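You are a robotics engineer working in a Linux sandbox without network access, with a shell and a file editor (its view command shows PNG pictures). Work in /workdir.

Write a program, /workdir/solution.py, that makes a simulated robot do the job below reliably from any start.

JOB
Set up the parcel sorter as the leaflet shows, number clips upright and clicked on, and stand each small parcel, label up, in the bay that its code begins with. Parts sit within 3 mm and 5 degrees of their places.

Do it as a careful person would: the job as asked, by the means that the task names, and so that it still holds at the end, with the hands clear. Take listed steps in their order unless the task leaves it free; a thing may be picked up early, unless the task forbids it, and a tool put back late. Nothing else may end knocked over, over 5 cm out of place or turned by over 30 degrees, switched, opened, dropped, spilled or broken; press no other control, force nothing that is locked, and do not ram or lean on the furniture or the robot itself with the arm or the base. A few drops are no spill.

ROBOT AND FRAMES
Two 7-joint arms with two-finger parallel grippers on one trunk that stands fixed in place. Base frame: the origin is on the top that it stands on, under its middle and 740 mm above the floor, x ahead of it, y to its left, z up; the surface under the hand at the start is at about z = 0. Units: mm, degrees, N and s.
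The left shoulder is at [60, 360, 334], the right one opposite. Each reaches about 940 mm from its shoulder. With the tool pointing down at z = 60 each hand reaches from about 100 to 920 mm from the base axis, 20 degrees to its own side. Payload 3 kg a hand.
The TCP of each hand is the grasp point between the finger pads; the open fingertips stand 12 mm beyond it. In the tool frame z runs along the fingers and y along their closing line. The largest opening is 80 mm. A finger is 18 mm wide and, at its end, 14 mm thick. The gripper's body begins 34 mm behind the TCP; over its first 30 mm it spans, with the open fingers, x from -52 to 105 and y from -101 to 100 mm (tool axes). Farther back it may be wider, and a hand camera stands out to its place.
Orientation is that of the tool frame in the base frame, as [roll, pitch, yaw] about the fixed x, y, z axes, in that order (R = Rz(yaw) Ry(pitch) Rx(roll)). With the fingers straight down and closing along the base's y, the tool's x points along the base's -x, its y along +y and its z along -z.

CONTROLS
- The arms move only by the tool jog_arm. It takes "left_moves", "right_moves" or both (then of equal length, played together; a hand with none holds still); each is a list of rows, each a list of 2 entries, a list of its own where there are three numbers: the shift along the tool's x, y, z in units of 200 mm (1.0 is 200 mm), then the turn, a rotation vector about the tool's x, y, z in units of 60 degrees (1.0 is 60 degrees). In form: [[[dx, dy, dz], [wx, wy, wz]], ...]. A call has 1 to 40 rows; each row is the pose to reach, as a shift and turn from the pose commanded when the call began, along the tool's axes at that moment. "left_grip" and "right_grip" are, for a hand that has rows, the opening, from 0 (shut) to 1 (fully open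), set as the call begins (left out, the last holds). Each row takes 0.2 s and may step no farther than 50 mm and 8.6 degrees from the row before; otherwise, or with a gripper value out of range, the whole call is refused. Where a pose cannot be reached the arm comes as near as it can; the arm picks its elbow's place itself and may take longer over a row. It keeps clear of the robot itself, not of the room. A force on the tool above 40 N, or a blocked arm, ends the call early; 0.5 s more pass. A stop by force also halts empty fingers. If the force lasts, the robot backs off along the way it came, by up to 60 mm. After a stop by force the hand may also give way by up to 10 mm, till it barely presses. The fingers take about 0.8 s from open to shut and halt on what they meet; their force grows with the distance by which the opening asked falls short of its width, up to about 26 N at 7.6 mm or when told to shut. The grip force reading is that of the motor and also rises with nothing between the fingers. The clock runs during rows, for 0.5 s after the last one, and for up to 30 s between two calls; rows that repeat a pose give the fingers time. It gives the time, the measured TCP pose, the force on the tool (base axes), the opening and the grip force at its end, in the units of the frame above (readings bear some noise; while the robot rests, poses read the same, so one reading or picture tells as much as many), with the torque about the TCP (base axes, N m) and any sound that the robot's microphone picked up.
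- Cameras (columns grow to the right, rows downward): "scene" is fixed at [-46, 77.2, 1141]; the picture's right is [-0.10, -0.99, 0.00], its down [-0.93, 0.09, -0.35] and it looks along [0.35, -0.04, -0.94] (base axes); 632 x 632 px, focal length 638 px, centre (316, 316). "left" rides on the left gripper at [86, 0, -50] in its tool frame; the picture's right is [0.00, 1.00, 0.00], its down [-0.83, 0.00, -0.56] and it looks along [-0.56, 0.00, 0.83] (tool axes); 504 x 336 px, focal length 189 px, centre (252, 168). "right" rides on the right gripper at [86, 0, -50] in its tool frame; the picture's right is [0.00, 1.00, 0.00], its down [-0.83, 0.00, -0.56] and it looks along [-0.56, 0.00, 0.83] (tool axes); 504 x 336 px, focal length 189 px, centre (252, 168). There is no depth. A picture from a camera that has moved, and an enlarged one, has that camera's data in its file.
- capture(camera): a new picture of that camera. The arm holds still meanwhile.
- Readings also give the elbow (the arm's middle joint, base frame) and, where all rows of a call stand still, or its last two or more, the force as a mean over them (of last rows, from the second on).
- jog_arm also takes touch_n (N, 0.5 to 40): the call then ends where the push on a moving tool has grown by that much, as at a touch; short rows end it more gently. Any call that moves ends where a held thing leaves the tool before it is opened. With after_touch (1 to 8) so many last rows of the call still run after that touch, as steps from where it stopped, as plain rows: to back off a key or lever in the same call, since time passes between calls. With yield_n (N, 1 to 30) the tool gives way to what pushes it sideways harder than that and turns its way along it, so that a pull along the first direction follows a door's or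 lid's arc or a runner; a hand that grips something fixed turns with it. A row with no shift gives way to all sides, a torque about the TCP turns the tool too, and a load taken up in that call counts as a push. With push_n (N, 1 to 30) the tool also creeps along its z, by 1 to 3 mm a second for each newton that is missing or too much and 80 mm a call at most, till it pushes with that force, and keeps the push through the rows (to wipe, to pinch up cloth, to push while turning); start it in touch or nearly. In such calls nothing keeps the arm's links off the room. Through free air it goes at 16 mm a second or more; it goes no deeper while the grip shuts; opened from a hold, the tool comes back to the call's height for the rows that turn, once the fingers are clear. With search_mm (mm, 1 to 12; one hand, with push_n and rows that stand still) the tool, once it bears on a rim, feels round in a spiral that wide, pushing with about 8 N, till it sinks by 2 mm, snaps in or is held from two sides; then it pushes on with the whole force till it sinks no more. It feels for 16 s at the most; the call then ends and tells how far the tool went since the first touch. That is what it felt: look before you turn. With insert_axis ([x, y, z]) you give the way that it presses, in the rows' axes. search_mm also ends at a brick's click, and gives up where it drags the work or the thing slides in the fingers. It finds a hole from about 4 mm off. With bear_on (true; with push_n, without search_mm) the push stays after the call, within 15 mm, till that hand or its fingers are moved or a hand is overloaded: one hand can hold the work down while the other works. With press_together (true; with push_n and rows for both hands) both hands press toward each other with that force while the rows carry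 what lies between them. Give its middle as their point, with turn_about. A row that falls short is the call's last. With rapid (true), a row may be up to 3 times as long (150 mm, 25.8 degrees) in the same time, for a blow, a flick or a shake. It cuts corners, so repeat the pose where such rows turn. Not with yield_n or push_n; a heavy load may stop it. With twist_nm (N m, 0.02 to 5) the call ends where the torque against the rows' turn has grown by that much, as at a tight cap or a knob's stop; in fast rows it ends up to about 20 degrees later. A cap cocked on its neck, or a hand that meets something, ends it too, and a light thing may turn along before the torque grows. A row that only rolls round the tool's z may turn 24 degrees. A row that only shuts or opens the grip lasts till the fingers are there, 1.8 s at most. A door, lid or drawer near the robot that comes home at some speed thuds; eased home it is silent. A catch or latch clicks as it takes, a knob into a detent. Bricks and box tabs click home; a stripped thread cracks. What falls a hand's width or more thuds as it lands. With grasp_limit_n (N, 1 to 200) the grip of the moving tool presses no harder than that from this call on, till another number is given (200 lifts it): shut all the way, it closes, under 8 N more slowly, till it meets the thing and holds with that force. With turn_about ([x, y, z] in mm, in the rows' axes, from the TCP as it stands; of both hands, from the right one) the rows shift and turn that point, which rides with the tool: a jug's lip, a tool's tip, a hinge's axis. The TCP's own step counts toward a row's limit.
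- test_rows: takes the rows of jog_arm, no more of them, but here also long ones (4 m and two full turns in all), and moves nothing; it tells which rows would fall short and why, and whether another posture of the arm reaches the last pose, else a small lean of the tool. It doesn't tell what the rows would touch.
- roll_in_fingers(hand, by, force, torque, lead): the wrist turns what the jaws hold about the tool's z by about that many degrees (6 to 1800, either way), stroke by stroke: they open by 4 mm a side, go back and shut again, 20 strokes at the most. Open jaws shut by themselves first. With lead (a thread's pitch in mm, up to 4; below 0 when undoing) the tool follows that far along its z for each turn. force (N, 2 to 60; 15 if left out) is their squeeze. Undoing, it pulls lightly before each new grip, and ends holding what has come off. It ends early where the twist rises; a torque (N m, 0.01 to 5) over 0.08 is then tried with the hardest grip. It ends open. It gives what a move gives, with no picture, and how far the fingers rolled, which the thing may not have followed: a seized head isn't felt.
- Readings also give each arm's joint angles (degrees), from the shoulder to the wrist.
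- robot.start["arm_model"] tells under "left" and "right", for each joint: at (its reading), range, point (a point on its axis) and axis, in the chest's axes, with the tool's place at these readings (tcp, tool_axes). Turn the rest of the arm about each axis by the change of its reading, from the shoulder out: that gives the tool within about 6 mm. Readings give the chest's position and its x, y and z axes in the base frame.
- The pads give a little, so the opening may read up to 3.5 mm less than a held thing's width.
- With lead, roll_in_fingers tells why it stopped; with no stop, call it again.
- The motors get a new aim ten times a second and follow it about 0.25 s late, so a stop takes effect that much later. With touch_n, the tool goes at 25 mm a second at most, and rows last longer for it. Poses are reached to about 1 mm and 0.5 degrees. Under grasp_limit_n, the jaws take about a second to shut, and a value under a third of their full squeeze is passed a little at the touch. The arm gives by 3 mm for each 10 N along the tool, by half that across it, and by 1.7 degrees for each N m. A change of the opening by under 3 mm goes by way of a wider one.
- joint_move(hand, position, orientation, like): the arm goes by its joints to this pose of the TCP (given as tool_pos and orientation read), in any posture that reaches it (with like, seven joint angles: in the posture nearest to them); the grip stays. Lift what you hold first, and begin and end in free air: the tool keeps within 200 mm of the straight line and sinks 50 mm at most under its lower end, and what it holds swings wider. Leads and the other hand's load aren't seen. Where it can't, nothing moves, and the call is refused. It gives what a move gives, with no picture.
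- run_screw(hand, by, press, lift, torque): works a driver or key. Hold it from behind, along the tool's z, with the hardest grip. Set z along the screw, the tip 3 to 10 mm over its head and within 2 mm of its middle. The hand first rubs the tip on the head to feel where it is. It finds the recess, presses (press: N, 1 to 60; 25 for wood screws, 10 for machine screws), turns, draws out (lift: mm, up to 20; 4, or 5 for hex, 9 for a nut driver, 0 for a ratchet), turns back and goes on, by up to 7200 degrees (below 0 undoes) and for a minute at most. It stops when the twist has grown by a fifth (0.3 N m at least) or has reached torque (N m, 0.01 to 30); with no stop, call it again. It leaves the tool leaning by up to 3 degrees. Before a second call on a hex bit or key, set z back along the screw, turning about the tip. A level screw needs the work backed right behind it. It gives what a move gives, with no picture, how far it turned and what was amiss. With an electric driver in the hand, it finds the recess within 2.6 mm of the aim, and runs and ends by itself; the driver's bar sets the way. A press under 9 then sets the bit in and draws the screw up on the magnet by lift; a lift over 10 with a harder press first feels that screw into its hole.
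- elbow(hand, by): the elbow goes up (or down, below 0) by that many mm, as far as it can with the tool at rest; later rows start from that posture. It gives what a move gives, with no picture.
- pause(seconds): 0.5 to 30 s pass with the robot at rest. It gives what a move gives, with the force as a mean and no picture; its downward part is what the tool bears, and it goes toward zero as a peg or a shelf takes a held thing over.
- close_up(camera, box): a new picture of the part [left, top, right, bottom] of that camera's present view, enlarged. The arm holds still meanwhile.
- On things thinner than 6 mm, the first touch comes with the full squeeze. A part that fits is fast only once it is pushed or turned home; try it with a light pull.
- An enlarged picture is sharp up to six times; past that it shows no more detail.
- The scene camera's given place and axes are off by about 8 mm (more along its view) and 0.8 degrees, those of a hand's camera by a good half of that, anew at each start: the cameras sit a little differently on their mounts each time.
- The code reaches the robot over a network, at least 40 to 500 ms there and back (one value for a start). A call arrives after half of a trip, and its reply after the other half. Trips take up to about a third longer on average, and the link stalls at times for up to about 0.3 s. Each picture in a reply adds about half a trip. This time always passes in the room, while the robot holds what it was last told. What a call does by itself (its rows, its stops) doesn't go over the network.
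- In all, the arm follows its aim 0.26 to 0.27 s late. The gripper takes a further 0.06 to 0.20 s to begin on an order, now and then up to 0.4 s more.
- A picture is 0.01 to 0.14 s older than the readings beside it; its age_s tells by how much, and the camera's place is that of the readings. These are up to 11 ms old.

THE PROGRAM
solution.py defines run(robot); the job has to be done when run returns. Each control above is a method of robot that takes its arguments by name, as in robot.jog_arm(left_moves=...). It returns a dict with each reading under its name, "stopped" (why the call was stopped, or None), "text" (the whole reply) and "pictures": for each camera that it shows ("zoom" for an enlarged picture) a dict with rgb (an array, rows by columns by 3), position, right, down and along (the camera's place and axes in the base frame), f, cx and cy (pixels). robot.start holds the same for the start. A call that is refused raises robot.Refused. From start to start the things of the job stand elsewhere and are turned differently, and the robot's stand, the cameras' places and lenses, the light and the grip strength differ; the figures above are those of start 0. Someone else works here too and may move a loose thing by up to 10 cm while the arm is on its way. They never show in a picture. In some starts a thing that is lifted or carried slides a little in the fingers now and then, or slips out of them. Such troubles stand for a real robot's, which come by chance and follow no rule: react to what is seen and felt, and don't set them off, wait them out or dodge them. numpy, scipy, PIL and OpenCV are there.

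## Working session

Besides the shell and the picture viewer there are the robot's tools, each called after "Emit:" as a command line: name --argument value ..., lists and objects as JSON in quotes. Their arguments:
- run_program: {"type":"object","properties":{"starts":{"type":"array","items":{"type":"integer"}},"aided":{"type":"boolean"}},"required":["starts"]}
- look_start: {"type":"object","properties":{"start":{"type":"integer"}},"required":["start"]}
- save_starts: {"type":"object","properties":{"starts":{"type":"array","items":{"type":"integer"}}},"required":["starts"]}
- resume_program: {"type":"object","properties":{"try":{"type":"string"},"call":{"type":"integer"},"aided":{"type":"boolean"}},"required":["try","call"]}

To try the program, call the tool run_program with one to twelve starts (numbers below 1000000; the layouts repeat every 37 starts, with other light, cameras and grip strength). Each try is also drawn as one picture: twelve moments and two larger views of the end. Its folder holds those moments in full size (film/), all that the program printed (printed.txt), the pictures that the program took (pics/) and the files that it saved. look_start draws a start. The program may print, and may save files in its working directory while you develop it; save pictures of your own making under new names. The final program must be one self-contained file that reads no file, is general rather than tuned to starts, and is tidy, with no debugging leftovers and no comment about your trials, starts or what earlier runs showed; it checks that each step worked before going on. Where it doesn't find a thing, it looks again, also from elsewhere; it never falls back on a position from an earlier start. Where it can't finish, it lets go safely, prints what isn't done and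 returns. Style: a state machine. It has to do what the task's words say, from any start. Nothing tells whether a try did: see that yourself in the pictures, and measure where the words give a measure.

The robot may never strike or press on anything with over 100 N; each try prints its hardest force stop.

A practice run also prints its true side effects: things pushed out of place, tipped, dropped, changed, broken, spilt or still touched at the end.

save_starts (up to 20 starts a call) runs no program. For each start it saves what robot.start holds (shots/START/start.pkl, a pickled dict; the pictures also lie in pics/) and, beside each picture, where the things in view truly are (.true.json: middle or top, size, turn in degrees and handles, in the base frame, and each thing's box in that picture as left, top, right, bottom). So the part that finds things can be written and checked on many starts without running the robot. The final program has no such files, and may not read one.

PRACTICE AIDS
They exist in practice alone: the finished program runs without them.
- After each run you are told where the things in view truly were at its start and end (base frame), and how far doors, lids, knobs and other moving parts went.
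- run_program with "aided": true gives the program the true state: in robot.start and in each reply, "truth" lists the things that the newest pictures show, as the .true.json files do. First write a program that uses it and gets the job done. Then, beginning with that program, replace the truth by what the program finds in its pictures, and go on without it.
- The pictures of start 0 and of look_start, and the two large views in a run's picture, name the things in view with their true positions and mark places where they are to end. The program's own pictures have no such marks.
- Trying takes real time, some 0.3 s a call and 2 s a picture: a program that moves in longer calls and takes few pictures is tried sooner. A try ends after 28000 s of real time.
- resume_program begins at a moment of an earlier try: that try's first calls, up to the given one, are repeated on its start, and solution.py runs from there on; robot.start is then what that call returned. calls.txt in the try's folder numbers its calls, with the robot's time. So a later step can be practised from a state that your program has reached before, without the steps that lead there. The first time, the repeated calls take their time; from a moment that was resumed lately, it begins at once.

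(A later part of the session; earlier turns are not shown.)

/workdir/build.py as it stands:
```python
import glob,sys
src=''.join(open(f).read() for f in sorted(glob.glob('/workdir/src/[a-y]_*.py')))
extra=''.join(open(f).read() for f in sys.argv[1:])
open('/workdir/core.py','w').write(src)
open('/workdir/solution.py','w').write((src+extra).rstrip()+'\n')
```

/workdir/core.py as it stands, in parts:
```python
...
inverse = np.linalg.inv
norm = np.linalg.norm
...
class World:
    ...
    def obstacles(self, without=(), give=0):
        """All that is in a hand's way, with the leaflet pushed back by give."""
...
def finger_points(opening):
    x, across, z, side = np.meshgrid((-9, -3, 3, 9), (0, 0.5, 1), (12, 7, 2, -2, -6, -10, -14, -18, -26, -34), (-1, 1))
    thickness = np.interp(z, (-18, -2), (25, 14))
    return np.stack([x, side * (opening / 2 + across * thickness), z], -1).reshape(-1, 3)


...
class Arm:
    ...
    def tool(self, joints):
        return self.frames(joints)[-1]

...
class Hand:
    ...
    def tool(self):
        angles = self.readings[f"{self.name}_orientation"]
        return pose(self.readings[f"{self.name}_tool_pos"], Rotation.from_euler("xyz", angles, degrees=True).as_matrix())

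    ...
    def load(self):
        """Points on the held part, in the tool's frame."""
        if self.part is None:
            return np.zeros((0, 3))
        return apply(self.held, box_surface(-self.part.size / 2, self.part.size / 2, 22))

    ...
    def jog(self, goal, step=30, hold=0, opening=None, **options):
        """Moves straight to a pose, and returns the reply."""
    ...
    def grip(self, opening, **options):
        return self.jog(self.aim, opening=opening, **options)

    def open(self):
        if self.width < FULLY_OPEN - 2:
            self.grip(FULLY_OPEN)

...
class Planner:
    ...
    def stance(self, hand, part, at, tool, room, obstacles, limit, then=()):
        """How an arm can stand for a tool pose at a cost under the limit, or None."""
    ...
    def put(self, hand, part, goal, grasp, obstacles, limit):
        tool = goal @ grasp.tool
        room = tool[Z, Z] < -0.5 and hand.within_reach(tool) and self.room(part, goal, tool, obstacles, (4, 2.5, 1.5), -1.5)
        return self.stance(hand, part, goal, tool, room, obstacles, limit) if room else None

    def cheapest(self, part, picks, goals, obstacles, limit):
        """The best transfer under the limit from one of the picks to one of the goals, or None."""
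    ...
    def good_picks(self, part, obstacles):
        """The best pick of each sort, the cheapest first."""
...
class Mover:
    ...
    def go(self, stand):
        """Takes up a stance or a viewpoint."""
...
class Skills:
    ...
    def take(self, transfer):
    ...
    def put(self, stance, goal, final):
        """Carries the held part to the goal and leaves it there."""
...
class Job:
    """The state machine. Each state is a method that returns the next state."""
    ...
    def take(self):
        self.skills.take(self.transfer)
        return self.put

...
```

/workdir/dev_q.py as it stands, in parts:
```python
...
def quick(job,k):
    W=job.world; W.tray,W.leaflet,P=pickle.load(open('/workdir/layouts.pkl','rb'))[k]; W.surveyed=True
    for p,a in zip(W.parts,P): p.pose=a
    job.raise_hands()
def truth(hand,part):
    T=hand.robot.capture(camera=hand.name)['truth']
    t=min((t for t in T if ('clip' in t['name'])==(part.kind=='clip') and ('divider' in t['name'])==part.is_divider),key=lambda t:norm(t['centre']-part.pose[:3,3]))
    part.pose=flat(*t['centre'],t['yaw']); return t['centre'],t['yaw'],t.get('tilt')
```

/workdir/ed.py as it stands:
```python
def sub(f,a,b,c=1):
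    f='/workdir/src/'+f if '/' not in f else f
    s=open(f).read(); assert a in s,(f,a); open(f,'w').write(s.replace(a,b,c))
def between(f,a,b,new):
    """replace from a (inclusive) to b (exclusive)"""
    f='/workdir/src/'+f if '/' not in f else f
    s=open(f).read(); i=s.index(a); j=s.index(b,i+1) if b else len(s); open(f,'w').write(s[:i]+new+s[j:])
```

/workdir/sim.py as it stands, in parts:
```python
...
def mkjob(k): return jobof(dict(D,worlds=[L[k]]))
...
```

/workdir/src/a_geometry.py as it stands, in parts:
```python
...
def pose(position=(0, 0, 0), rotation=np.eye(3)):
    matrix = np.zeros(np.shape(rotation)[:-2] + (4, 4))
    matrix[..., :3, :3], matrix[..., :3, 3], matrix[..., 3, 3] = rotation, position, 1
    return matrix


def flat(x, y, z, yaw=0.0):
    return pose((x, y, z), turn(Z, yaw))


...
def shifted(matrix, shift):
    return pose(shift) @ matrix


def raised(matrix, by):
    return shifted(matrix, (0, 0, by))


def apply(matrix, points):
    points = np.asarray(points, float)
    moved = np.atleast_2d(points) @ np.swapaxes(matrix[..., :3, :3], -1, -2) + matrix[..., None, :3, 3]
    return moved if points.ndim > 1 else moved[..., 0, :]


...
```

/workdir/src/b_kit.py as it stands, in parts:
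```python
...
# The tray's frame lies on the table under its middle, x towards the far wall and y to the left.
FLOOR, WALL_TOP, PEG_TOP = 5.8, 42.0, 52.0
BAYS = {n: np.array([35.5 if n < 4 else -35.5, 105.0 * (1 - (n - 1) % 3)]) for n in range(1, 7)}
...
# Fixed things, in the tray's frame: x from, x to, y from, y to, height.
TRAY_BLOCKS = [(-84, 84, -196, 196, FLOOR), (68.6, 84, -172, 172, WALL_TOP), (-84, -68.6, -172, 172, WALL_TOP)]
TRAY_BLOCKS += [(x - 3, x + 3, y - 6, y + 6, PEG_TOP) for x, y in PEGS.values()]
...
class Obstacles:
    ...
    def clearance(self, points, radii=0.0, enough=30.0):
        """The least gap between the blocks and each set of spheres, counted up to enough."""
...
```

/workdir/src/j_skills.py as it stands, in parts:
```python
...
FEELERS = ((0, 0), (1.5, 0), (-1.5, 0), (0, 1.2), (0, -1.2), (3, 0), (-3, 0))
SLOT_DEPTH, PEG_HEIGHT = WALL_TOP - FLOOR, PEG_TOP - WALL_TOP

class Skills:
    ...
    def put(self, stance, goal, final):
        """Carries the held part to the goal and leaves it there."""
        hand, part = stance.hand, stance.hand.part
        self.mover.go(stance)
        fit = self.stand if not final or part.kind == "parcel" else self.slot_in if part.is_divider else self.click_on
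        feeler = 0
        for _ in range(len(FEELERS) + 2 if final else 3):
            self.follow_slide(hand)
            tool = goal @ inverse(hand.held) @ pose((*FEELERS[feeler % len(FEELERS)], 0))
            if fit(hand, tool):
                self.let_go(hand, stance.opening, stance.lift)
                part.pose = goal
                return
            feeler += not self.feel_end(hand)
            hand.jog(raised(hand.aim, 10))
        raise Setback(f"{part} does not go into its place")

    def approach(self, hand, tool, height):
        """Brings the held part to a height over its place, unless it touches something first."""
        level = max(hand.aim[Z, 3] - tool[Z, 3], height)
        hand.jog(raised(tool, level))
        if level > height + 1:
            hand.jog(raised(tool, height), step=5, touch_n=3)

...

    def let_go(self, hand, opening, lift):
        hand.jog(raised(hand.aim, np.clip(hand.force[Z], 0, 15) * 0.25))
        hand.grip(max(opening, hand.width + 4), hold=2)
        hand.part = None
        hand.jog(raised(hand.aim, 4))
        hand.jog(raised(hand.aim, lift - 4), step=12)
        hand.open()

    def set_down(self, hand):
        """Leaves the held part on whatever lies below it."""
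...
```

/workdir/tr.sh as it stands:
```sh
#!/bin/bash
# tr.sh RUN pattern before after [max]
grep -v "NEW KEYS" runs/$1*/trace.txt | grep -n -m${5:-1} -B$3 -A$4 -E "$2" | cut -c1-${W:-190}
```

Emit:
resume_program --try "031_start149" --call 540 --aided true

```text
start 149: the program ran to its end; ended at 1361 s after 538 calls; force stops 0; side effects: none; picture: runs/037_start149/film.png
truly, at the start (base frame, mm): short divider middle [296.0, 452.0, 22.0], turned 0.0 degrees; short divider middle [296.0, 414.0, 22.0], turned 0.0 degrees; short divider middle [296.0, 376.0, 22.0], turned 0.0 degrees; short divider middle [296.0, 338.0, 22.0], turned 0.0 degrees; long divider middle [466.0, 105.0, 22.0], turned -90.0 degrees; small parcel middle [315.0, -340.0, 31.0], turned 101.0 degrees; small parcel middle [457.0, -315.0, 36.0], turned 5.0 degrees; small parcel middle [350.0, -194.0, 28.0], turned 42.0 degrees; small parcel middle [523.0, -223.0, 34.0], turned 105.0 degrees; small parcel middle [127.0, 39.0, 29.0], turned -167.0 degrees; small parcel middle [247.0, -187.0, 38.0], turned 70.0 degrees; number clip middle [468.0, 551.0, 10.0], turned -64.0 degrees; number clip middle [403.0, 341.0, 10.0], turned -17.0 degrees; number clip middle [523.0, 391.0, 10.0], turned 175.0 degrees; number clip middle [463.0, 330.0, 10.0], turned -153.0 degrees; number clip middle [425.0, 196.0, 10.0], turned 107.0 degrees
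truly, at the end (base frame, mm): short divider middle [311.0, 158.0, 24.0], turned 0.0 degrees; short divider middle [312.0, 263.0, 24.0], turned 0.0 degrees; long divider middle [312.0, 106.0, 24.0], turned -90.0 degrees; small parcel middle [351.0, 211.0, 37.0], turned -89.0 degrees; small parcel middle [348.0, 106.0, 42.0], turned -90.0 degrees; small parcel middle [276.0, 212.0, 40.0], turned -90.0 degrees; small parcel middle [127.0, 39.0, 29.0], turned -167.0 degrees; number clip middle [388.0, 238.0, 52.0], turned -90.0 degrees; number clip middle [388.0, 133.0, 52.0], turned -90.0 degrees; number clip middle [234.0, 238.0, 52.0], turned -90.0 degrees; number clip middle [234.0, 133.0, 52.0], turned -90.0 degrees; sorter leaflet middle [630.0, 82.0, 133.0], turned -93.0 degrees; steel roller middle [257.0, 570.0, 24.0], turned 0.0 degrees; brake roller middle [313.0, 570.0, 24.0], turned 0.0 degrees; steel roller middle [371.0, 570.0, 24.0], turned 0.0 degrees
0 [17.5 m4 dw0.3 f2.7 t1.6] [17.5 m4 dw0.4 f1.0 t1.6] [17.5 m5 dw0.4 f2.5 t1.5] [17.5 m4 dw0.1 f0.5 t1.6] [17.5 m4 dw0.5 f3.3 t1.5] [18.5 m3 dw0.4 f0.1 t1.5] [17.5 m5 dw0.4 f2.2 t1.5] [16.5 m4 dw0.6 f0.1 t1.8]
0.4 [17.5 m4 dw0.3 f0.1 t1.7] [17.5 m4 dw0.7 f0.0 t1.5] [16.5 m4 dw0.6 f1.1 t1.6] [17.5 m4 dw0.6 f0.5 t1.6] [16.5 m4 dw0.7 f0.1 t1.6] [16.5 m5 dw0.4 f0.4 t1.5] [17.5 m0 dw3.1 f0.0 t1.6] [16.5 m5 dw0.3 f0.1 t1.6]
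0.9 [18.5 m3 dw0.9 f0.2 t1.5] [17.5 m4 dw0.7 f0.1 t1.6] [17.5 m4 dw1.0 f0.1 t1.6] [16.5 m5 dw0.3 f0.0 t1.5] [17.5 m4 dw0.7 f0.0 t1.5] [17.5 m4 dw0.6 f0.7 t1.6] [17.5 m4 dw0.3 f0.6 t1.5] [18.5 m3 dw1.1 f0.0 t1.5]
2 [17.5 m4 dw1.8 f0.1 t1.5] [17.5 m4 dw2.4 f0.1 t1.6] [17.5 m4 dw2.6 f0.0 t1.6] [17.5 m4 dw2.3 f0.3 t1.6] [17.5 m4 dw1.9 f0.0 t1.9] [18.5 m4 dw2.2 f0.1 t1.5] [17.5 m4 dw2.1 f0.0 t1.5] [17.5 m4 dw2.4 f0.1 t1.5]
7 [17.5 m4 dw7.1 f0.0 t1.4] [17.5 m4 dw6.6 f0.0 t1.2] [17.5 m3 dw7.1 f0.1 t1.3] [17.5 m1 dw7.3 f0.2 t1.6] [18.5 m3 dw6.9 f0.0 t1.4] [18.5 m0 dw7.1 f0.1 t1.2] [18.5 m4 dw6.8 f0.0 t1.6] [18.5 m0 dw7.2 f0.1 t1.2]
9 [17.5 m2 dw8.9 f0.0 t1.2] [17.5 m5 dw8.9 f0.0 t1.5] [17.5 m4 dw9.2 f0.0 t1.3] [17.5 m4 dw9.3 f0.0 t1.7] [18.5 m1 dw8.9 f0.1 t1.7] [18.5 m3 dw9.1 f0.1 t1.3] [18.5 m3 dw9.2 f0.0 t1.3] [17.5 m4 dw8.8 f0.0 t1.4]
t: 1359.1
left_tool_pos: [213.7, 625.7, 491.0]
left_orientation: [-180.0, 0.0, -120.0]
left_ft_force: [0.0, -0.2, 1.0]
left_mean force: [0.2, 0.03, 0.1]
left_moment: [-0.02, 0.01, 0.01]
left_width: 80.1
left_grip_force: 0.0
left_joint angles: [-60.0, -45.0, 0.0, 135.1, 0.0, 89.9, 0.1]
left_elbow: [-21.9, 217.6, 614.4]
right_tool_pos: [275.4, 210.1, 69.7]
right_orientation: [179.8, 0.1, -89.9]
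right_ft_force: [-0.5, -0.1, 0.0]
right_mean force: [0.22, 0.1, 0.52]
right_moment: [0.0, 0.0, 0.0]
right_width: 62.6
right_grip_force: 0.0
right_joint angles: [67.5, 33.3, 1.8, 113.6, -1.4, 33.1, -20.0]
right_elbow: [150.6, -138.5, 553.3]
right joints allow a turn about the tool's z of: [160.0, -220.0]
chest position: [0.2, -0.0, 334.1]
chest axes: [[1.0, 0.0, 0.0], [0.0, 1.0, 0.0], [0.0, 0.0, 1.0]]
```

```bash
cd /workdir && cat dev_q.py; cat dev_x.py | head -40; python - <<'E'
import pickle,numpy as np
np.set_printoptions(precision=0,suppress=True,linewidth=200)
L=pickle.load(open('layouts.pkl','rb')); print(type(L[1]), L[1] if len(str(L[1]))<1500 else str(L[1])[:1500])
E
```

```text
import pickle
def quick(job,k):
    W=job.world; W.tray,W.leaflet,P=pickle.load(open('/workdir/layouts.pkl','rb'))[k]; W.surveyed=True
    for p,a in zip(W.parts,P): p.pose=a
    job.raise_hands()
def truth(hand,part):
    T=hand.robot.capture(camera=hand.name)['truth']
    t=min((t for t in T if ('clip' in t['name'])==(part.kind=='clip') and ('divider' in t['name'])==part.is_divider),key=lambda t:norm(t['centre']-part.pose[:3,3]))
    part.pose=flat(*t['centre'],t['yaw']); return t['centre'],t['yaw'],t.get('tilt')


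def run(robot):
    np.set_printoptions(precision=0,suppress=True,linewidth=200)
    t=[t for t in robot.start['truth'] if 'clip' in t['name'] or 'parcel' in t['name']]
    LL=pickle.load(open('/workdir/layouts.pkl','rb'))
    k=int(np.argmin([sum(min(norm(p[:3,3]-x['centre']) for p in l[2] if p is not None) for x in t) for l in [LL[i] for i in range(37)]]))
    job=Job(robot); quick(job,k); nav=job.mover.navigator; ob=job.world.obstacles(); rng=np.random.default_rng(k); data=[]
    mast=Obstacles()
    for b in MAST_BLOCKS: mast.add(pose(),*b)
    room=job.world.obstacles(); room.blocks=room.blocks[len(MAST_BLOCKS):]
    def selfgap(h,q):
        a=h.arm; o=nav.other(h); s=a.spheres(q)
        return min(sphere_gap(s[:11],s[14:]),sphere_gap(s,o.arm.spheres(o.joints)),mast.clearance(s[9:,:3],s[9:,3],enough=200))
    def free(h,tool,q):
        p=apply(tool,np.vstack([PALM[::3],finger_points(h.width)[::2]]))
        return min(room.clearance(p),p[:,Z].min()+6,link_gap(h.arm.spheres(q)[h.arm.LINKS],room)-10)>12
    def note(kind,h,**kw): data.append(dict(kind=kind,hand=h.name,q=h.joints,qo=nav.other(h).joints,w=h.width,tool=h.tool,**kw))
    n=0
    for block in range(12):
        h=job.hands[block%2]; o=nav.other(h)
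        try:
            job.mover.park(h,PARKS[0]); job.mover.park(o,PARKS[(0,1,2,0,1,0)[block//2]])
        except Setback as e: print(e); continue
        got=0
        while got<11:
            c=[o.arm.shoulder,h.arm.shoulder,o.arm.shoulder,np.zeros(3)][got%4]
            a=np.radians(rng.uniform(-110,110)); r=rng.uniform(130,330)
            p=np.array([c[0]+r*np.cos(a),c[1]+r*np.sin(a),rng.choice([15,30,50,80,120,170])])
            if p[0]<20: continue
            tool=pose(p,turn(Z,rng.uniform(0,360))@DOWN@turn(Y,rng.choice([0,0,15,-15,30,-30,45])))
            J,s=h.arm.postures(tool)
            if not len(J): continue
            q=J[np.argmin(s+rng.uniform(0,1.5,len(s)))]
            if not 45<selfgap(h,q)<100 or not free(h,tool,q): continue
            try:
                if not job.mover.travel(h,q): note('notravel',h,goal=q); got+=1; continue
            except Setback: continue
            got+=1; note('jm',h); home=h.aim; done=0
            for _ in range(250):
<class 'tuple'> (array([[  1.,  -0.,   0., 311.],
       [  0.,   1.,   0., 105.],
       [  0.,   0.,   1.,   0.],
       [  0.,   0.,   0.,   1.]]), array([[  1.,   0.,  -0., 536.],
       [ -0.,   1.,   0.,  87.],
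       [  0.,  -0.,   1.,  -0.],
       [  0.,   0.,   0.,   1.]]), [array([[  1.,   0.,   0., 296.],
       [  0.,   1.,   0., 338.],
       [  0.,   0.,   1.,  22.],
       [  0.,   0.,   0.,   1.]]), array([[  1.,   0.,   0., 296.],
       [  0.,   1.,   0., 376.],
       [  0.,   0.,   1.,  22.],
       [  0.,   0.,   0.,   1.]]), array([[  1.,   0.,   0., 296.],
       [  0.,   1.,   0., 414.],
       [  0.,   0.,   1.,  22.],
       [  0.,   0.,   0.,   1.]]), array([[  1.,   0.,   0., 296.],
       [  0.,   1.,   0., 452.],
       [  0.,   0.,   1.,  22.],
       [  0.,   0.,   0.,   1.]]), array([[  0.,  -1.,   0., 466.],
       [  1.,   0.,   0., 105.],
       [  0.,   0.,   1.,  22.],
       [  0.,   0.,   0.,   1.]]), array([[  0.,   1.,   0., 468.],
       [ -1.,   0.,   0., 551.],
       [  0.,   0.,   1.,  10.],
       [  0.,   0.,   0.,   1.]]), array([[  1.,   0.,   0., 403.],
       [ -0.,   1.,   0., 341.],
       [  0.,   0.,   1.,  10.],
       [  0.,   0.,   0.,   1.]]), array([[ -1.,  -0.,   0., 523.],
       [  0.,  -1.,   0., 391.],
       [  0.,   0.,   1.,  10.],
       [  0.,   0.,   0.,   1.]]), array([[ -1.,   0.,   0., 463.],
       [ -0.,  -1.,   0., 330.],
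       [  0.,   0.,   1.,  10.],
       [  0.,   0.,   0.,   1.]]), array([[ -0.,  -1.,   0.
```

```bash
cd /workdir && cat > dev_x.py <<'E'


def run(robot):
    job=Job(robot); quick(job,1); W=job.world; h=job.hands[1]; C={p.number:p for p in W.parts if p.kind=='clip'}
    def move(p,goal):
        ob=W.obstacles([p]); picks=[(g,s) for g,s in job.planner.good_picks(p,ob) if s.hand is h and g.exact and g.width<20]
        t=job.planner.cheapest(p,picks,[goal],ob,40); job.skills.take(t); return t
    t=move(C[2],flat(400,-520,10,0)); job.skills.put(t.put,t.goal,False)
    t=move(C[5],flat(400,-470,10,0)); job.mover.go(t.put); h.part=None; h.jog(t.put.tool,step=10)
    def y(): return truth(h,C[2])[0][1]
    out={}
    for k in range(48):
        d=(0,2,4,7,12,20)[k%6]; empty=k>=36
        if k==36:
            h.grip(40); h.jog(raised(h.aim,40)); h.jog(shifted(h.aim,(0,-4,0))); h.jog(shifted(h.aim,(0,0,0))); h.jog(shifted(h.aim,(40,0,0))); h.jog(raised(h.aim,-40)); h.grip(17)
            h.jog(shifted(h.aim,(0,-45,0))); h.jog(raised(h.aim,40)); 
            a=y(); h.jog(shifted(h.aim,(C[2].pose[0,3]-h.aim[0,3],a+33-h.aim[1,3],0))); h.jog(raised(h.aim,-40))
        h.grip(17 if empty else 0,hold=2); a=y(); h.jog(raised(h.aim,1)); h.jog(shifted(h.aim,(0,a+8.5+14+8.5-1.5-h.aim[1,3],0)),step=2); h.jog(raised(h.aim,-1)); w=h.width; a=y(); t0=h.readings['t']
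        r=h.grip(w+d); b=y()
        out.setdefault((empty,d),[]).append('[at%.1f peak%.0f dw%.1f t%.1f]'%(h.tool[1,3]-a-8.5-w/2,2*(a-b),h.width-w,r['t']-t0))
    for k,v in out.items(): print(k,*v)
E
python build.py dev_q.py dev_x.py
```

```text
(no output)
```

Emit:
run_program --starts '[149]' --aided true

```text
start 149: the program crashed; ended at 2 s after 2 calls; force stops 0; side effects: none; picture: runs/038_start149/film.png
truly, at the start (base frame, mm): short divider middle [296.0, 452.0, 22.0], turned 0.0 degrees; short divider middle [296.0, 414.0, 22.0], turned 0.0 degrees; short divider middle [296.0, 376.0, 22.0], turned 0.0 degrees; short divider middle [296.0, 338.0, 22.0], turned 0.0 degrees; long divider middle [466.0, 105.0, 22.0], turned -90.0 degrees; small parcel middle [315.0, -340.0, 31.0], turned 101.0 degrees; small parcel middle [457.0, -315.0, 36.0], turned 5.0 degrees; small parcel middle [350.0, -194.0, 28.0], turned 42.0 degrees; small parcel middle [523.0, -223.0, 34.0], turned 105.0 degrees; small parcel middle [127.0, 39.0, 29.0], turned -167.0 degrees; small parcel middle [247.0, -187.0, 38.0], turned 70.0 degrees; number clip middle [468.0, 551.0, 10.0], turned -64.0 degrees; number clip middle [403.0, 341.0, 10.0], turned -17.0 degrees; number clip middle [523.0, 391.0, 10.0], turned 175.0 degrees; number clip middle [463.0, 330.0, 10.0], turned -153.0 degrees; number clip middle [425.0, 196.0, 10.0], turned 107.0 degrees
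truly, at the end (base frame, mm): short divider middle [296.0, 452.0, 22.0], turned 0.0 degrees; short divider middle [296.0, 414.0, 22.0], turned 0.0 degrees; short divider middle [296.0, 376.0, 22.0], turned 0.0 degrees; short divider middle [296.0, 338.0, 22.0], turned 0.0 degrees; long divider middle [466.0, 105.0, 22.0], turned -90.0 degrees; small parcel middle [315.0, -340.0, 31.0], turned 101.0 degrees; small parcel middle [457.0, -315.0, 36.0], turned 5.0 degrees; small parcel middle [350.0, -194.0, 28.0], turned 42.0 degrees; small parcel middle [523.0, -223.0, 34.0], turned 105.0 degrees; small parcel middle [127.0, 39.0, 29.0], turned -167.0 degrees; small parcel middle [247.0, -187.0, 38.0], turned 70.0 degrees; number clip middle [468.0, 551.0, 10.0], turned -64.0 degrees; number clip middle [403.0, 341.0, 10.0], turned -17.0 degrees; number clip middle [523.0, 391.0, 10.0], turned 175.0 degrees; number clip middle [463.0, 330.0, 10.0], turned -153.0 degrees; number clip middle [425.0, 196.0, 10.0], turned 107.0 degrees
Traceback (most recent call last):
  File "solution.py", line 1980, in run
    t=move(C[2],flat(400,-520,10,0)); job.skills.put(t.put,t.goal,False)
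  File "solution.py", line 1979, in move
    t=job.planner.cheapest(p,picks,[goal],ob,40); job.skills.take(t); return t
                                                  ~~~~~~~~~~~~~~~^^^
  File "solution.py", line 1684, in take
    part, grasp, hand = transfer.part, transfer.grasp, transfer.pick.hand
                        ^^^^^^^^^^^^^
AttributeError: 'NoneType' object has no attribute 'part'
```

```bash
cd /workdir && python - <<'E'
s=open('dev_x.py').read()
s=s.replace("def move(p,goal):","def move(p,goal,h=h):").replace("    t=move(C[2],flat(400,-520,10,0))","    t=move(C[2],flat(430,-110,10,0),job.hands[0]); job.skills.put(t.put,t.goal,False)\n    t=move(C[2],flat(400,-520,10,0))")
s=s.replace("t=job.planner.cheapest(p,picks,[goal],ob,40);","t=job.planner.cheapest(p,picks,[goal,goal@flat(0,0,0,180)],ob,40);")
open('dev_x.py','w').write(s)
E
python build.py dev_q.py dev_x.py; cat > t.py <<'E'
from sim import *
job=mkjob(1); W=job.world; C={p.number:p for p in W.parts if p.kind=='clip'}
def move(p,goal,h):
    ob=W.obstacles([p]); picks=[(g,s) for g,s in job.planner.good_picks(p,ob) if s.hand is h and g.exact and g.width<20]
    t=job.planner.cheapest(p,picks,[goal,goal@flat(0,0,0,180)],ob,40); print(p,len(picks),t and (t.cost,t.put.tool.round(1))); p.pose=goal
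move(C[2],flat(430,-110,10,0),job.hands[0]); move(C[2],flat(400,-520,10,0),job.hands[1]); move(C[5],flat(400,-470,10,0),job.hands[1])
E
cat sim.py | head -30; python t.py
```

```text
import os; os.environ['OMP_NUM_THREADS']=os.environ['OPENBLAS_NUM_THREADS']='1'
from data import *
import sys,time,multiprocessing as mp
L=pickle.load(open('layouts.pkl','rb')); D=load('016_start125'); D=dict(start=D['start'])
def mkjob(k): return jobof(dict(D,worlds=[L[k]]))
def one(k):
    job=mkjob(k); W=job.world; P=job.planner; out=[]; t0=time.time(); n=0
    for p in W.parts: p.done=p.pose is None
    while n<40:
        todo=[p for p in W.parts if not p.done]
        if not todo: break
        todo=[p for p in todo if p.step==todo[0].step]; n+=1
        part=next((p for p in todo if not P.shut_in(p,todo)),None)
        part=part or todo[0]; shut=P.shut_in(part,[p for p in W.parts if not p.done]); T=shut and P.clear_away(shut[0])
        if T: out.append('shut')
        else: T=P.plan(part)
        nm=lambda p:'%s%d(%d,%d)'%(p.kind[0].upper(),p.number,*p.pose[:2,3])
        if T is None: out.append('FAIL '+nm(part)); part.done=True; part.pose=part.places(W.tray)[0]; continue
        if T.cost>9 or not T.final or T.give: out.append('%s%s %s%.0f+%.0f%s'%(nm(T.part),'' if T.final else ('push' if T.grasp is None else '' if T.grasp.exact else '~')+'>(%d,%d)'%tuple(T.goal[:2,3]),T.pick.hand.name[0],T.pick.cost,T.put.cost,' g%d'%T.give if T.give else ''))
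        T.part.pose=T.goal; T.part.done=T.final
        if T.give: W.leaflet=W.leaflet@flat(T.give-8,0,0)
    return '%d [%ds] '%(k,time.time()-t0)+'; '.join(out)
if __name__=='__main__':
    with mp.Pool(2) as pool:
        for r in pool.imap(one,[int(a) for a in sys.argv[1:]] or range(37)): print(r,flush=True)
clip 2 4 (np.float64(7.559553763493235), array([[   1.,    0.,    0.,  430.],
       [   0.,   -1.,    0., -110.],
       [   0.,    0.,   -1.,   22.],
       [   0.,    0.,    0.,    1.]]))
clip 2 3 (np.float64(2.922593982259121), array([[  -1.,    0.,    0.,  400.],
       [   0.,    1.,    0., -520.],
       [   0.,    0.,   -1.,   16.],
       [   0.,    0.,    0.,    1.]]))
clip 5 0 None
```

```bash
cd /workdir && python - <<'E'
s=open('dev_x.py').read()
s=s.replace("    t=move(C[5],flat(400,-470,10,0))","    t=move(C[4],flat(430,-110,10,0),job.hands[0]); job.skills.put(t.put,t.goal,False)\n    t=move(C[4],flat(400,-470,10,0))")
open('dev_x.py','w').write(s)
E
python build.py dev_q.py dev_x.py
```

```text
(no output)
```

Emit:
run_program --starts '[149]' --aided true

```text
start 149: the program crashed; ended at 12 s after 6 calls; force stops 0; side effects: none; picture: runs/039_start149/film.png
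truly, at the start (base frame, mm): short divider middle [296.0, 452.0, 22.0], turned 0.0 degrees; short divider middle [296.0, 414.0, 22.0], turned 0.0 degrees; short divider middle [296.0, 376.0, 22.0], turned 0.0 degrees; short divider middle [296.0, 338.0, 22.0], turned 0.0 degrees; long divider middle [466.0, 105.0, 22.0], turned -90.0 degrees; small parcel middle [315.0, -340.0, 31.0], turned 101.0 degrees; small parcel middle [457.0, -315.0, 36.0], turned 5.0 degrees; small parcel middle [350.0, -194.0, 28.0], turned 42.0 degrees; small parcel middle [523.0, -223.0, 34.0], turned 105.0 degrees; small parcel middle [127.0, 39.0, 29.0], turned -167.0 degrees; small parcel middle [247.0, -187.0, 38.0], turned 70.0 degrees; number clip middle [468.0, 551.0, 10.0], turned -64.0 degrees; number clip middle [403.0, 341.0, 10.0], turned -17.0 degrees; number clip middle [523.0, 391.0, 10.0], turned 175.0 degrees; number clip middle [463.0, 330.0, 10.0], turned -153.0 degrees; number clip middle [425.0, 196.0, 10.0], turned 107.0 degrees
truly, at the end (base frame, mm): short divider middle [296.0, 452.0, 22.0], turned 0.0 degrees; short divider middle [296.0, 414.0, 22.0], turned 0.0 degrees; short divider middle [296.0, 376.0, 22.0], turned 0.0 degrees; short divider middle [296.0, 338.0, 22.0], turned 0.0 degrees; long divider middle [466.0, 105.0, 22.0], turned -90.0 degrees; small parcel middle [315.0, -340.0, 31.0], turned 101.0 degrees; small parcel middle [457.0, -315.0, 36.0], turned 5.0 degrees; small parcel middle [350.0, -194.0, 28.0], turned 42.0 degrees; small parcel middle [523.0, -223.0, 34.0], turned 105.0 degrees; small parcel middle [127.0, 39.0, 29.0], turned -167.0 degrees; small parcel middle [247.0, -187.0, 38.0], turned 70.0 degrees; number clip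 middle [468.0, 551.0, 10.0], turned -64.0 degrees; number clip middle [403.0, 341.0, 10.0], turned -17.0 degrees; number clip middle [523.0, 391.0, 10.0], turned 175.0 degrees; number clip middle [463.0, 330.0, 10.0], turned -153.0 degrees; number clip middle [425.0, 196.0, 10.0], turned 107.0 degrees
Traceback (most recent call last):
  File "solution.py", line 1980, in run
    t=move(C[2],flat(430,-110,10,0),job.hands[0]); job.skills.put(t.put,t.goal,False)
  File "solution.py", line 1979, in move
    t=job.planner.cheapest(p,picks,[goal,goal@flat(0,0,0,180)],ob,40); job.skills.take(t); return t
                                                                       ~~~~~~~~~~~~~~~^^^
  File "solution.py", line 1685, in take
    tool = self.reach(transfer)
  File "solution.py", line 1662, in reach
    raise Setback(f"{part} is not where it was")
<run_path>.Setback: clip 2 is not where it was
```

```bash
cd /workdir && sed -i "s/^    def move(p,goal,h=h):/    job.eyes.confirm=lambda h,p:True; job.eyes.held_pose=lambda h,e:e\n&/" dev_x.py && python build.py dev_q.py dev_x.py
```

```text
(no output)
```

Emit:
run_program --starts '[149]' --aided true

```text
start 149: the program ran to its end; ended at 492 s after 480 calls; force stops 4, the hardest at 58 N; side effects: none; picture: runs/040_start149/film.png
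truly, at the start (base frame, mm): short divider middle [296.0, 452.0, 22.0], turned 0.0 degrees; short divider middle [296.0, 414.0, 22.0], turned 0.0 degrees; short divider middle [296.0, 376.0, 22.0], turned 0.0 degrees; short divider middle [296.0, 338.0, 22.0], turned 0.0 degrees; long divider middle [466.0, 105.0, 22.0], turned -90.0 degrees; small parcel middle [315.0, -340.0, 31.0], turned 101.0 degrees; small parcel middle [457.0, -315.0, 36.0], turned 5.0 degrees; small parcel middle [350.0, -194.0, 28.0], turned 42.0 degrees; small parcel middle [523.0, -223.0, 34.0], turned 105.0 degrees; small parcel middle [127.0, 39.0, 29.0], turned -167.0 degrees; small parcel middle [247.0, -187.0, 38.0], turned 70.0 degrees; number clip middle [468.0, 551.0, 10.0], turned -64.0 degrees; number clip middle [403.0, 341.0, 10.0], turned -17.0 degrees; number clip middle [523.0, 391.0, 10.0], turned 175.0 degrees; number clip middle [463.0, 330.0, 10.0], turned -153.0 degrees; number clip middle [425.0, 196.0, 10.0], turned 107.0 degrees
truly, at the end (base frame, mm): short divider middle [296.0, 452.0, 22.0], turned 0.0 degrees; short divider middle [296.0, 414.0, 22.0], turned 0.0 degrees; short divider middle [296.0, 376.0, 22.0], turned 0.0 degrees; short divider middle [296.0, 338.0, 22.0], turned 0.0 degrees; long divider middle [466.0, 105.0, 22.0], turned -90.0 degrees; small parcel middle [315.0, -340.0, 31.0], turned 101.0 degrees; small parcel middle [457.0, -315.0, 36.0], turned 5.0 degrees; small parcel middle [350.0, -194.0, 28.0], turned 42.0 degrees; small parcel middle [523.0, -223.0, 34.0], turned 105.0 degrees; small parcel middle [127.0, 39.0, 29.0], turned -167.0 degrees; small parcel middle [247.0, -187.0, 38.0], turned 70.0 degrees; number clip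 middle [468.0, 551.0, 10.0], turned -64.0 degrees; number clip middle [400.0, -847.0, 10.0], turned 177.0 degrees; number clip middle [523.0, 391.0, 10.0], turned 175.0 degrees; number clip middle [381.0, -804.0, 10.0], turned 180.0 degrees; number clip middle [425.0, 196.0, 10.0], turned 107.0 degrees
(False, 0) [at14.2 peak18 dw0.6 t1.6] [at14.2 peak18 dw0.0 t1.6] [at14.7 peak0 dw0.0 t1.1] [at14.5 peak16 dw0.0 t1.5] [at14.9 peak16 dw0.5 t1.5] [at14.2 peak16 dw0.1 t1.6]
(False, 2) [at14.8 peak18 dw1.7 t1.5] [at14.3 peak18 dw2.1 t1.6] [at15.2 peak14 dw2.1 t1.5] [at14.9 peak14 dw2.0 t1.5] [at14.5 peak14 dw1.8 t1.5] [at14.4 peak16 dw2.3 t1.6]
(False, 4) [at14.8 peak18 dw4.4 t1.5] [at14.7 peak4 dw3.9 t1.2] [at14.5 peak18 dw4.5 t1.6] [at14.2 peak18 dw3.9 t1.4] [at14.3 peak16 dw3.7 t1.4] [at14.7 peak14 dw3.9 t1.9]
(False, 7) [at14.4 peak12 dw7.1 t1.2] [at14.6 peak10 dw7.3 t1.2] [at14.5 peak10 dw7.0 t1.5] [at14.9 peak16 dw7.2 t1.7] [at14.5 peak14 dw7.2 t1.5] [at20.3 peak6 dw6.8 t2.2]
(False, 12) [at14.4 peak12 dw11.6 t1.3] [at14.4 peak16 dw12.1 t1.2] [at14.7 peak12 dw12.2 t1.6] [at14.5 peak18 dw12.0 t1.8] [at15.0 peak12 dw12.0 t1.4] [at22.3 peak2 dw11.8 t3.0]
(False, 20) [at14.4 peak22 dw20.1 t1.2] [at14.2 peak20 dw20.3 t1.2] [at15.2 peak22 dw20.2 t1.3] [at14.5 peak22 dw20.2 t1.2] [at15.1 peak20 dw20.4 t1.3] [at21.6 peak6 dw20.0 t1.2]
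(True, 0) [at28.0 peak0 dw0.0 t1.1] [at26.8 peak0 dw0.0 t1.1]
(True, 2) [at28.0 peak0 dw2.0 t2.0] [at26.6 peak0 dw2.0 t2.2]
(True, 4) [at27.5 peak0 dw3.8 t2.1] [at26.7 peak0 dw4.2 t2.1]
(True, 7) [at26.9 peak0 dw6.7 t1.8] [at26.5 peak0 dw7.0 t1.9]
(True, 12) [at26.6 peak0 dw12.0 t1.9] [at26.8 peak0 dw12.0 t1.7]
(True, 20) [at26.7 peak0 dw20.0 t1.9] [at26.7 peak0 dw20.1 t2.0]
```

```bash
cd /workdir && cat > e.py <<'E'
from ed import *
sub('j_skills.py','''            if fit(hand, tool):
                self.let_go(hand, stance.opening, stance.lift)
''','''            berth = self.berth(hand, tool) if final and part.kind == "parcel" else np.zeros(3)
            if berth.any():
                self.approach(hand, tool, 5)
            if fit(hand, shifted(tool, berth)):
                self.let_go(hand, 0 if berth.any() else stance.opening, stance.lift, -berth)
''')
sub('j_skills.py','''    def approach(self, hand, tool, height):''','''    def berth(self, hand, tool):
        """The shift towards the tray's wall at which a parcel can be let go without a finger pushing its neighbour."""
        tray, part = self.world.tray, hand.part
        gap = self.world.obstacles([part]).clearance(apply(tool, finger_points(hand.width + SPRING)))
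        x = (inverse(tray) @ tool @ hand.held)[X, 3]
        return tray[:3, X] * np.sign(x) * np.clip(-gap, 0, max(0, WALL_FACE - abs(x) - part.size[Y] / 2 - 1))

    def approach(self, hand, tool, height):''')
sub('j_skills.py','''    def let_go(self, hand, opening, lift):
''','''    def let_go(self, hand, opening, lift, slide=np.zeros(3)):
        """Opens the fingers, slides the part with one of them if need be, and draws the hand up."""
''')
sub('j_skills.py','''        hand.part = None
        hand.jog(raised(hand.aim, 4))''','''        hand.part = None
        if slide.any():
            play = slide / norm(slide) * (hand.width - hand.held_width) / 2
            hand.jog(shifted(hand.aim, slide + play), step=2)
            hand.jog(shifted(hand.aim, -play))
        hand.jog(raised(hand.aim, 4))''')
sub('j_skills.py','''SLOT_DEPTH, PEG''','''SPRING = 16.0  # the fingers open by this much for a moment whenever they let go
SLOT_DEPTH, PEG''')
sub('b_kit.py','FLOOR, WALL_TOP, PEG_TOP = 5.8, 42.0, 52.0','FLOOR, WALL_TOP, PEG_TOP, WALL_FACE = 5.8, 42.0, 52.0, 68.6')
sub('b_kit.py','''TRAY_BLOCKS = [(-84, 84, -196, 196, FLOOR), (68.6, 84, -172, 172, WALL_TOP), (-84, -68.6, -172, 172, WALL_TOP)]''','''TRAY_BLOCKS = [(-84, 84, -196, 196, FLOOR), (WALL_FACE, 84, -172, 172, WALL_TOP), (-84, -WALL_FACE, -172, 172, WALL_TOP)]''')
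E
python e.py && python build.py dev_log.py; for s in 149 156 158 160; do echo == $s; grep -E "PRINT" runs/031_start$s/trace.txt; done; W=200 ./tr.sh 031_start151 "did not get" 6 3
```

```text
== 149
PRINT Setback: there is no clear way for the right arm.
PRINT calls 790 pics 148 t 1167.6
== 156
PRINT Setback: there is no clear way for the right arm.
PRINT Setback: clip 4 does not go into its place.
PRINT calls 918 pics 167 t 1353.3
== 158
PRINT Setback: the left arm does not reach parcel 5.
PRINT Setback: there is no clear way for the left arm.
PRINT Setback: the left arm does not reach parcel 5.
PRINT calls 757 pics 132 t 1182.6
== 160
PRINT Setback: there is no clear way for the right arm.
PRINT Setback: parcel 5 does not sit as it should.
PRINT calls 864 pics 157 t 1696.1
608-put  P[233.6 182.8  52. ][  0.  -0. -90.] True -> None cpu0.3
609-  #458 pic77 close_up
610-confirm left clip 5 -> True cpu0.1
611-    truth number clip [234.0, 183.0, 53.0] -90.0 0 err [ 1.4  0.3 -1. ] off place [-0.2  0.4  1. ]
612-plan clip 6 -> T(clip 6 left grasp P[5.  0.  8.5][180. -15. 180.] cost 4.9 pick 3.7 open 35 put 1.0 open 25 goal P[233.5  77.8  52. ][  0.  -0. -90.]) cpu0.5
613-  #459 t817 joint l [374.6 150.7  77. ] w 79.5 F [-1.1 -0.3 -0.3] M [ 3 -3  7]  stopped (left hand): the force on the tool passed its limit at 50 N (the readings are from after the stop); th pop [
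614:take SETBACK the left arm did not get where it was sent
615-PRINT Setback: the left arm did not get where it was sent.
616-  #460 t818 jog_a l [374.6 151.4  77.6] w 79.5 F [-1.   0.4 -0.8] M [1 2 4] {'left_grip': 0.99375}   
617-  #461 t820 jog_a l [374.9 151.1 103.7] w 79.5 F [ 0.3  0.1 -0.9] M [-1 -1  2]    
```

```bash
cd /workdir && W=330 ./tr.sh 031_start151 "did not get" 22 14 | cut -c1-260
```

```text
592-  #444 pic76 close_up
593-held_pose left P[-0.3 -0.2  8.2][180.   -0.  -89.9] -> P[ 1.2 -0.1  7.7][-179.8    0.4  -89.8] cpu0.1
594-    truth number clip [234.0, 183.0, 97.0] -90.0 0 err [-1.4  0.2  0.7] TRUE slide [ 0.  -0.3  0.2] seen [ 1.5  0.1 -0.5  0.4 -0.2  0.1]
595-  #445 t795 jog_a l [234.4 183.  105.5] w 27.4 F [0.  0.7 0.3] M [ 0 -1 -1]    
596-  #446 t797 jog_a l [234.8 183.4  75.6] w 27.4 F [-0.5 -0.3  0.1] M [-1  2 -2] {'touch_n': 3}   
597-  #447 t798 jog_a l [235.1 183.4  72.8] w 27.4 F [ 0.2 -1.  -0.2] M [-1 -1 -1]    
598-  #448 t800 jog_a l [234.6 183.2  70.6] w 27.4 F [-0.1 -0.4 -0.1] M [2 0 2]    
599-  #449 t801 jog_a l [233.8 183.3  67.7] w 27.4 F [-4.  -1.   1.1] M [1 7 3]    
600-  #450 t803 jog_a l [233.9 183.6  64.6] w 27.4 F [-3.8 -1.4  0.7] M [-3  6  2] {'touch_n': 20}   
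601-  #451 t804 jog_a l [233.9 183.3  61.6] w 27.4 F [-2.1 -0.4  1.8] M [1 3 0] {'touch_n': 20}   
602-  #452 t805 jog_a l [233.3 183.   60.5] w 27.4 F [-4.6  0.8 15.7] M [ 2 -5  2] {'touch_n': 20}  snap 
603-  #453 t807 jog_a l [233.9 183.2  61. ] w 27.4 F [-3.8 -0.3  2.8] M [ 0  6 -4]   pop 
604-  #454 t809 jog_a l [233.8 183.3  61.4] w 36.1 F [ 0.   0.2 -0.4] M [ 0  0 -4] {'left_grip': 0.45}   
605-  #455 t810 jog_a l [234.8 183.3  64.5] w 36.1 F [ 0.  -0.1  0.6] M [-2 -2 -1]    
606-  #456 t811 jog_a l [234.3 182.4 105.5] w 36.1 F [-0.5 -0.5  0.2] M [1 1 0]    
607-  #457 t813 jog_a l [234.3 182.4 105.4] w 79.5 F [ 0.7  0.2 -0.2] M [-1 -4  1] {'left_grip': 1.0}   
608-put  P[233.6 182.8  52. ][  0.  -0. -90.] True -> None cpu0.3
609-  #458 pic77 close_up
610-confirm left clip 5 -> True cpu0.1
611-    truth number clip [234.0, 183.0, 53.0] -90.0 0 err [ 1.4  0.3 -1. ] off place [-0.2  0.4  1. ]
612-plan clip 6 -> T(clip 6 left grasp P[5.  0.  8.5][180. -15. 180.] cost 4.9 pick 3.7 open 35 put 1.0 open 25 goal P[233.5  77.8  52. ][  0.  -0. -90.]) cpu0.5
613-  #459 t817 joint l [374.6 150.7  77. ] w 79.5 F [-1.1 -0.3 -0.3] M [ 3 -3  7]  stopped (left hand): the force on the tool passed its limit at 50 N (the readings are from after the stop); th pop [-15  15  55 156  81  -2 -36] UNLIKE [ -4.   5.  15. 151.   7
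614:take SETBACK the left arm did not get where it was sent
615-PRINT Setback: the left arm did not get where it was sent.
616-  #460 t818 jog_a l [374.6 151.4  77.6] w 79.5 F [-1.   0.4 -0.8] M [1 2 4] {'left_grip': 0.99375}   
617-  #461 t820 jog_a l [374.9 151.1 103.7] w 79.5 F [ 0.3  0.1 -0.9] M [-1 -1  2]    
618-  #462 t823 joint l [447.1 278.1 331.3] w 79.5 F [ 1.2 -0.1 -0.6] M [ 1 -1 -2]    [ 18 -13  -8 131   2  83  10]
619-  #463 pic78 close_up
620-confirm left clip 6 -> True cpu0.1
621-    truth number clip [388.0, 288.0, 52.0] -90.0 0 err [ 33.6 -13.  -42. ] off place [-210.3  154.4    0. ]
622-measure  -> None cpu0.3
623-plan clip 6 -> T(clip 6 right grasp P[ 0.  0. 12.][180. -15. 180.] cost 8.8 pick 4.8 open 35 put 2.7 open 25 goal P[233.5  77.8  52. ][  0.  -0. -90.]) cpu0.9
624-  #464 t828 joint l [213.  626.5 491.5] w 79.5 F [ 0.8 -0.3 -0.3] M [-1 -1 -2]    [-60 -45   0 135   0  90   0]
625-  #465 t831 joint r [ 610.9 -341.7  508.8] w 80.0 F [ 0.1  0.1 -0.3] M [ 3 -3  2]    [-8  3  9 88  2 95 24]
626-  #466 t834 joint r [421.1 275.2 330. ] w 80.0 F [0.  0.4 0.4] M [ 3  1 -2]    [53 51 11 41  3 99 48]
627-  #467 t835 joint r [421.8 274.9 106.4] w 80.0 F [-0.1  0.3 -0.7] M [-2  5 -1]    [56 56  3 64  8 71 42]
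628-  #468 pic79 close_up
```

```bash
cd /workdir && grep -E "#459 " runs/031_start151/trace.txt | cut -c190-400; sed -n 575,592p runs/031_start151/trace.txt | cut -c1-230; grep -c " pop" runs/03[01]*/trace.txt runs/02[14]*/trace.txt | tr '\n' ' '; cat runs/031_start151/printed.txt | tail -5; grep -h -B3 -A1 " pop" runs/031_start148/trace.txt runs/02[14]*/trace.txt | cut -c1-170
```

```text
h pop [-15  15  55 156  81  -2 -36] UNLIKE [ -4.   5.  15. 151.   7.  38.  17.]
confirm left clip 5 -> True cpu0.1
    truth number clip [401.0, 484.0, 10.0] 159.0 0 err [-0.4  0.4 -0. ] off place [-301.3  167.3  -42. ]
  #432 t771 jog_a l [400.5 485.  102.3] w 45.9 F [-0.6  0.1 -0.2] M [0 0 2] {'left_grip': 0.575}   
  #433 t775 jog_a l [400.8 484.4  21. ] w 45.9 F [ 0.1 -0.1 -0.2] M [-4  0 -3] {'touch_n': 5}   
  #434 t776 jog_a l [400.8 484.7  18.3] w 45.9 F [-0.2 -0.3  0.7] M [ 0 -1  2] {'touch_n': 5}   
  #435 t777 jog_a l [400.6 484.6  18.2] w 27.4 F [-0.2  0.2 -0.9] M [-3  2  0] {'left_grip': 0.0}   
  #436 pic75 close_up
held_pose left P[-0.2  0.   8.2][179.9   0.  -90. ] -> P[-0.3 -0.2  8.2][180.   -0.  -89.9] cpu0.1
    truth number clip [400.0, 484.0, 10.0] 159.0 0 err [ 0.3  0.4 -0. ] TRUE slide [-0.6 -0.4 -0. ] seen [-0.1 -0.2  0.  -0.  -0.1  0.1]
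  #437 t780 jog_a l [400.  484.1 102.5] w 27.4 F [-1.   0.  -0.2] M [-4  1 -2]    
take T(clip 5 left grasp P[0.  0.  8.5][180.   0. -90.] cost 9.3 pick 0.9 open 46 put 7.6 open 36 goal P[233.6 182.8  52. ][  0.  -0. -90.]) -> None cpu0.2
  #438 t782 joint l [399.8 484.1 252.8] w 27.4 F [-0.4 -0.3  0.6] M [ 4 -2  1]    [ -21  -27    1  158    0   48 -131]
  #439 t786 joint l [233.6 183.4 252.9] w 27.4 F [ 1.2 -0.4 -1.2] M [ 4 -1 -2]    [ -3 -79  52 171  51  84   4]
  #440 t789 joint l [336.2 114.9 162.6] w 27.4 F [-0.3  0.1 -0.4] M [-3 -3  1]    [-12 -26  66 165  88  25 -34]
  #441 joint_move REFUSED it found no way there; nothing moved left [-25.  23.  84. 158. 128. -30. -73.] [array([-12., -26.,  66., 165.,  88.,  25., -34.]), array([-60., -45.,   0., 135.,  -0.,  90.,   0.])]
  #442 t791 joint l [315.9 146.7 113.3] w 27.4 F [ 0.2 -0.5  0. ] M [-4 -3 -1]    [-18  -2  74 162 108  -2 -53]
  #443 t793 joint l [233.8 183.3 105.4] w 27.4 F [0.6 0.3 0.3] M [ 1 -1 -1]    [-26  24  85 159 126 -30 -71]
  #444 pic76 close_up
runs/031_start148/trace.txt:1 runs/031_start149/trace.txt:0 runs/031_start150/trace.txt:0 runs/031_start151/trace.txt:2 runs/031_start152/trace.txt:0 runs/031_start154/trace.txt:1 runs/031_start155/trace.txt:0 runs/031_start156/trace.txt:0 runs/031_start158/trace.txt:0 runs/031_start160/trace.txt:0 runs/021_start111/trace.txt:0 runs/021_start113/trace.txt:0 runs/021_start127/trace.txt:1 runs/024_start129/trace.txt:1 runs/024_start141/trace.txt:0 runs/024_start142/trace.txt:0 runs/024_start146/trace.txt:0 Setback: clip 5 is not where it was.
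Setback: the left arm did not get where it was sent.
Setback: parcel 4 slipped out of the fingers.
calls 728 pics 143 t 1293.8
  #413 t613 jog_a l [233.6 188.2  65.5] w 16.6 F [0.5 0.2 0.1] M [ 0 -1 -1] {'touch_n': 20}   
  #414 t614 jog_a l [233.7 188.3  63.6] w 16.6 F [-0.3  1.2  0.2] M [ 0 -2 -1] {'touch_n': 20}   
  #415 t616 jog_a l [233.9 188.4  61.4] w 16.6 F [ 1.3  3.5 11.6] M [5 3 1] {'touch_n': 20}  snap 
  #416 t617 jog_a l [233.4 188.2  62.3] w 16.6 F [ 3.1  0.9 -0.8] M [ 1 -7 -1]   pop 
  #417 t619 jog_a l [233.4 188.2  62.2] w 24.4 F [ 0.  -0.5 -0.2] M [-1 -1  1] {'left_grip': 0.3125}   
--
  #418 t781 jog_a l [233.7  33.9  61.8] w 16.8 F [ 0.9 -0.1  0.8] M [2 1 1] {'touch_n': 20}   
  #419 t783 jog_a l [234.1  34.2  60.8] w 16.8 F [-1.   3.6 13.9] M [4 9 0] {'touch_n': 20}  snap 
  #420 t784 jog_a l [234.1  34.2  60.8] w 16.8 F [-3.2  0.1  0.3] M [-6  9 -3]    
  #421 t786 jog_a l [235.   34.   61.7] w 24.5 F [0.1 0.3 0.7] M [ 2 -5  2] {'left_grip': 0.3125}  pop 
  #422 t788 jog_a l [234.9  34.1  65.3] w 24.5 F [-0.8 -0.3  0.1] M [ 2  2 -1]    
--
  #472 t835 jog_a l [ 233.6 -112.8   65.5] w 16.0 F [ 0.  -0.6 -0.3] M [-2  3 -3] {'touch_n': 20}   
  #473 t836 jog_a l [ 234.1 -113.    64.3] w 16.0 F [-0.5 -1.   7.2] M [11  6 -1] {'touch_n': 20}  snap 
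  #474 t837 jog_a l [ 234.  -113.1   64.4] w 16.0 F [1.  0.6 3.1] M [  0  -2 -11]    
  #475 t839 jog_a l [ 234.2 -112.    63. ] w 25.3 F [-1.1  0.   0.2] M [-2 -2  2] {'left_grip': 0.3125}  pop 
  #476 t840 jog_a l [ 233.3 -113.1   67.1] w 25.3 F [ 0.  -0.4  0.7] M [ 2  0 -2]    
```

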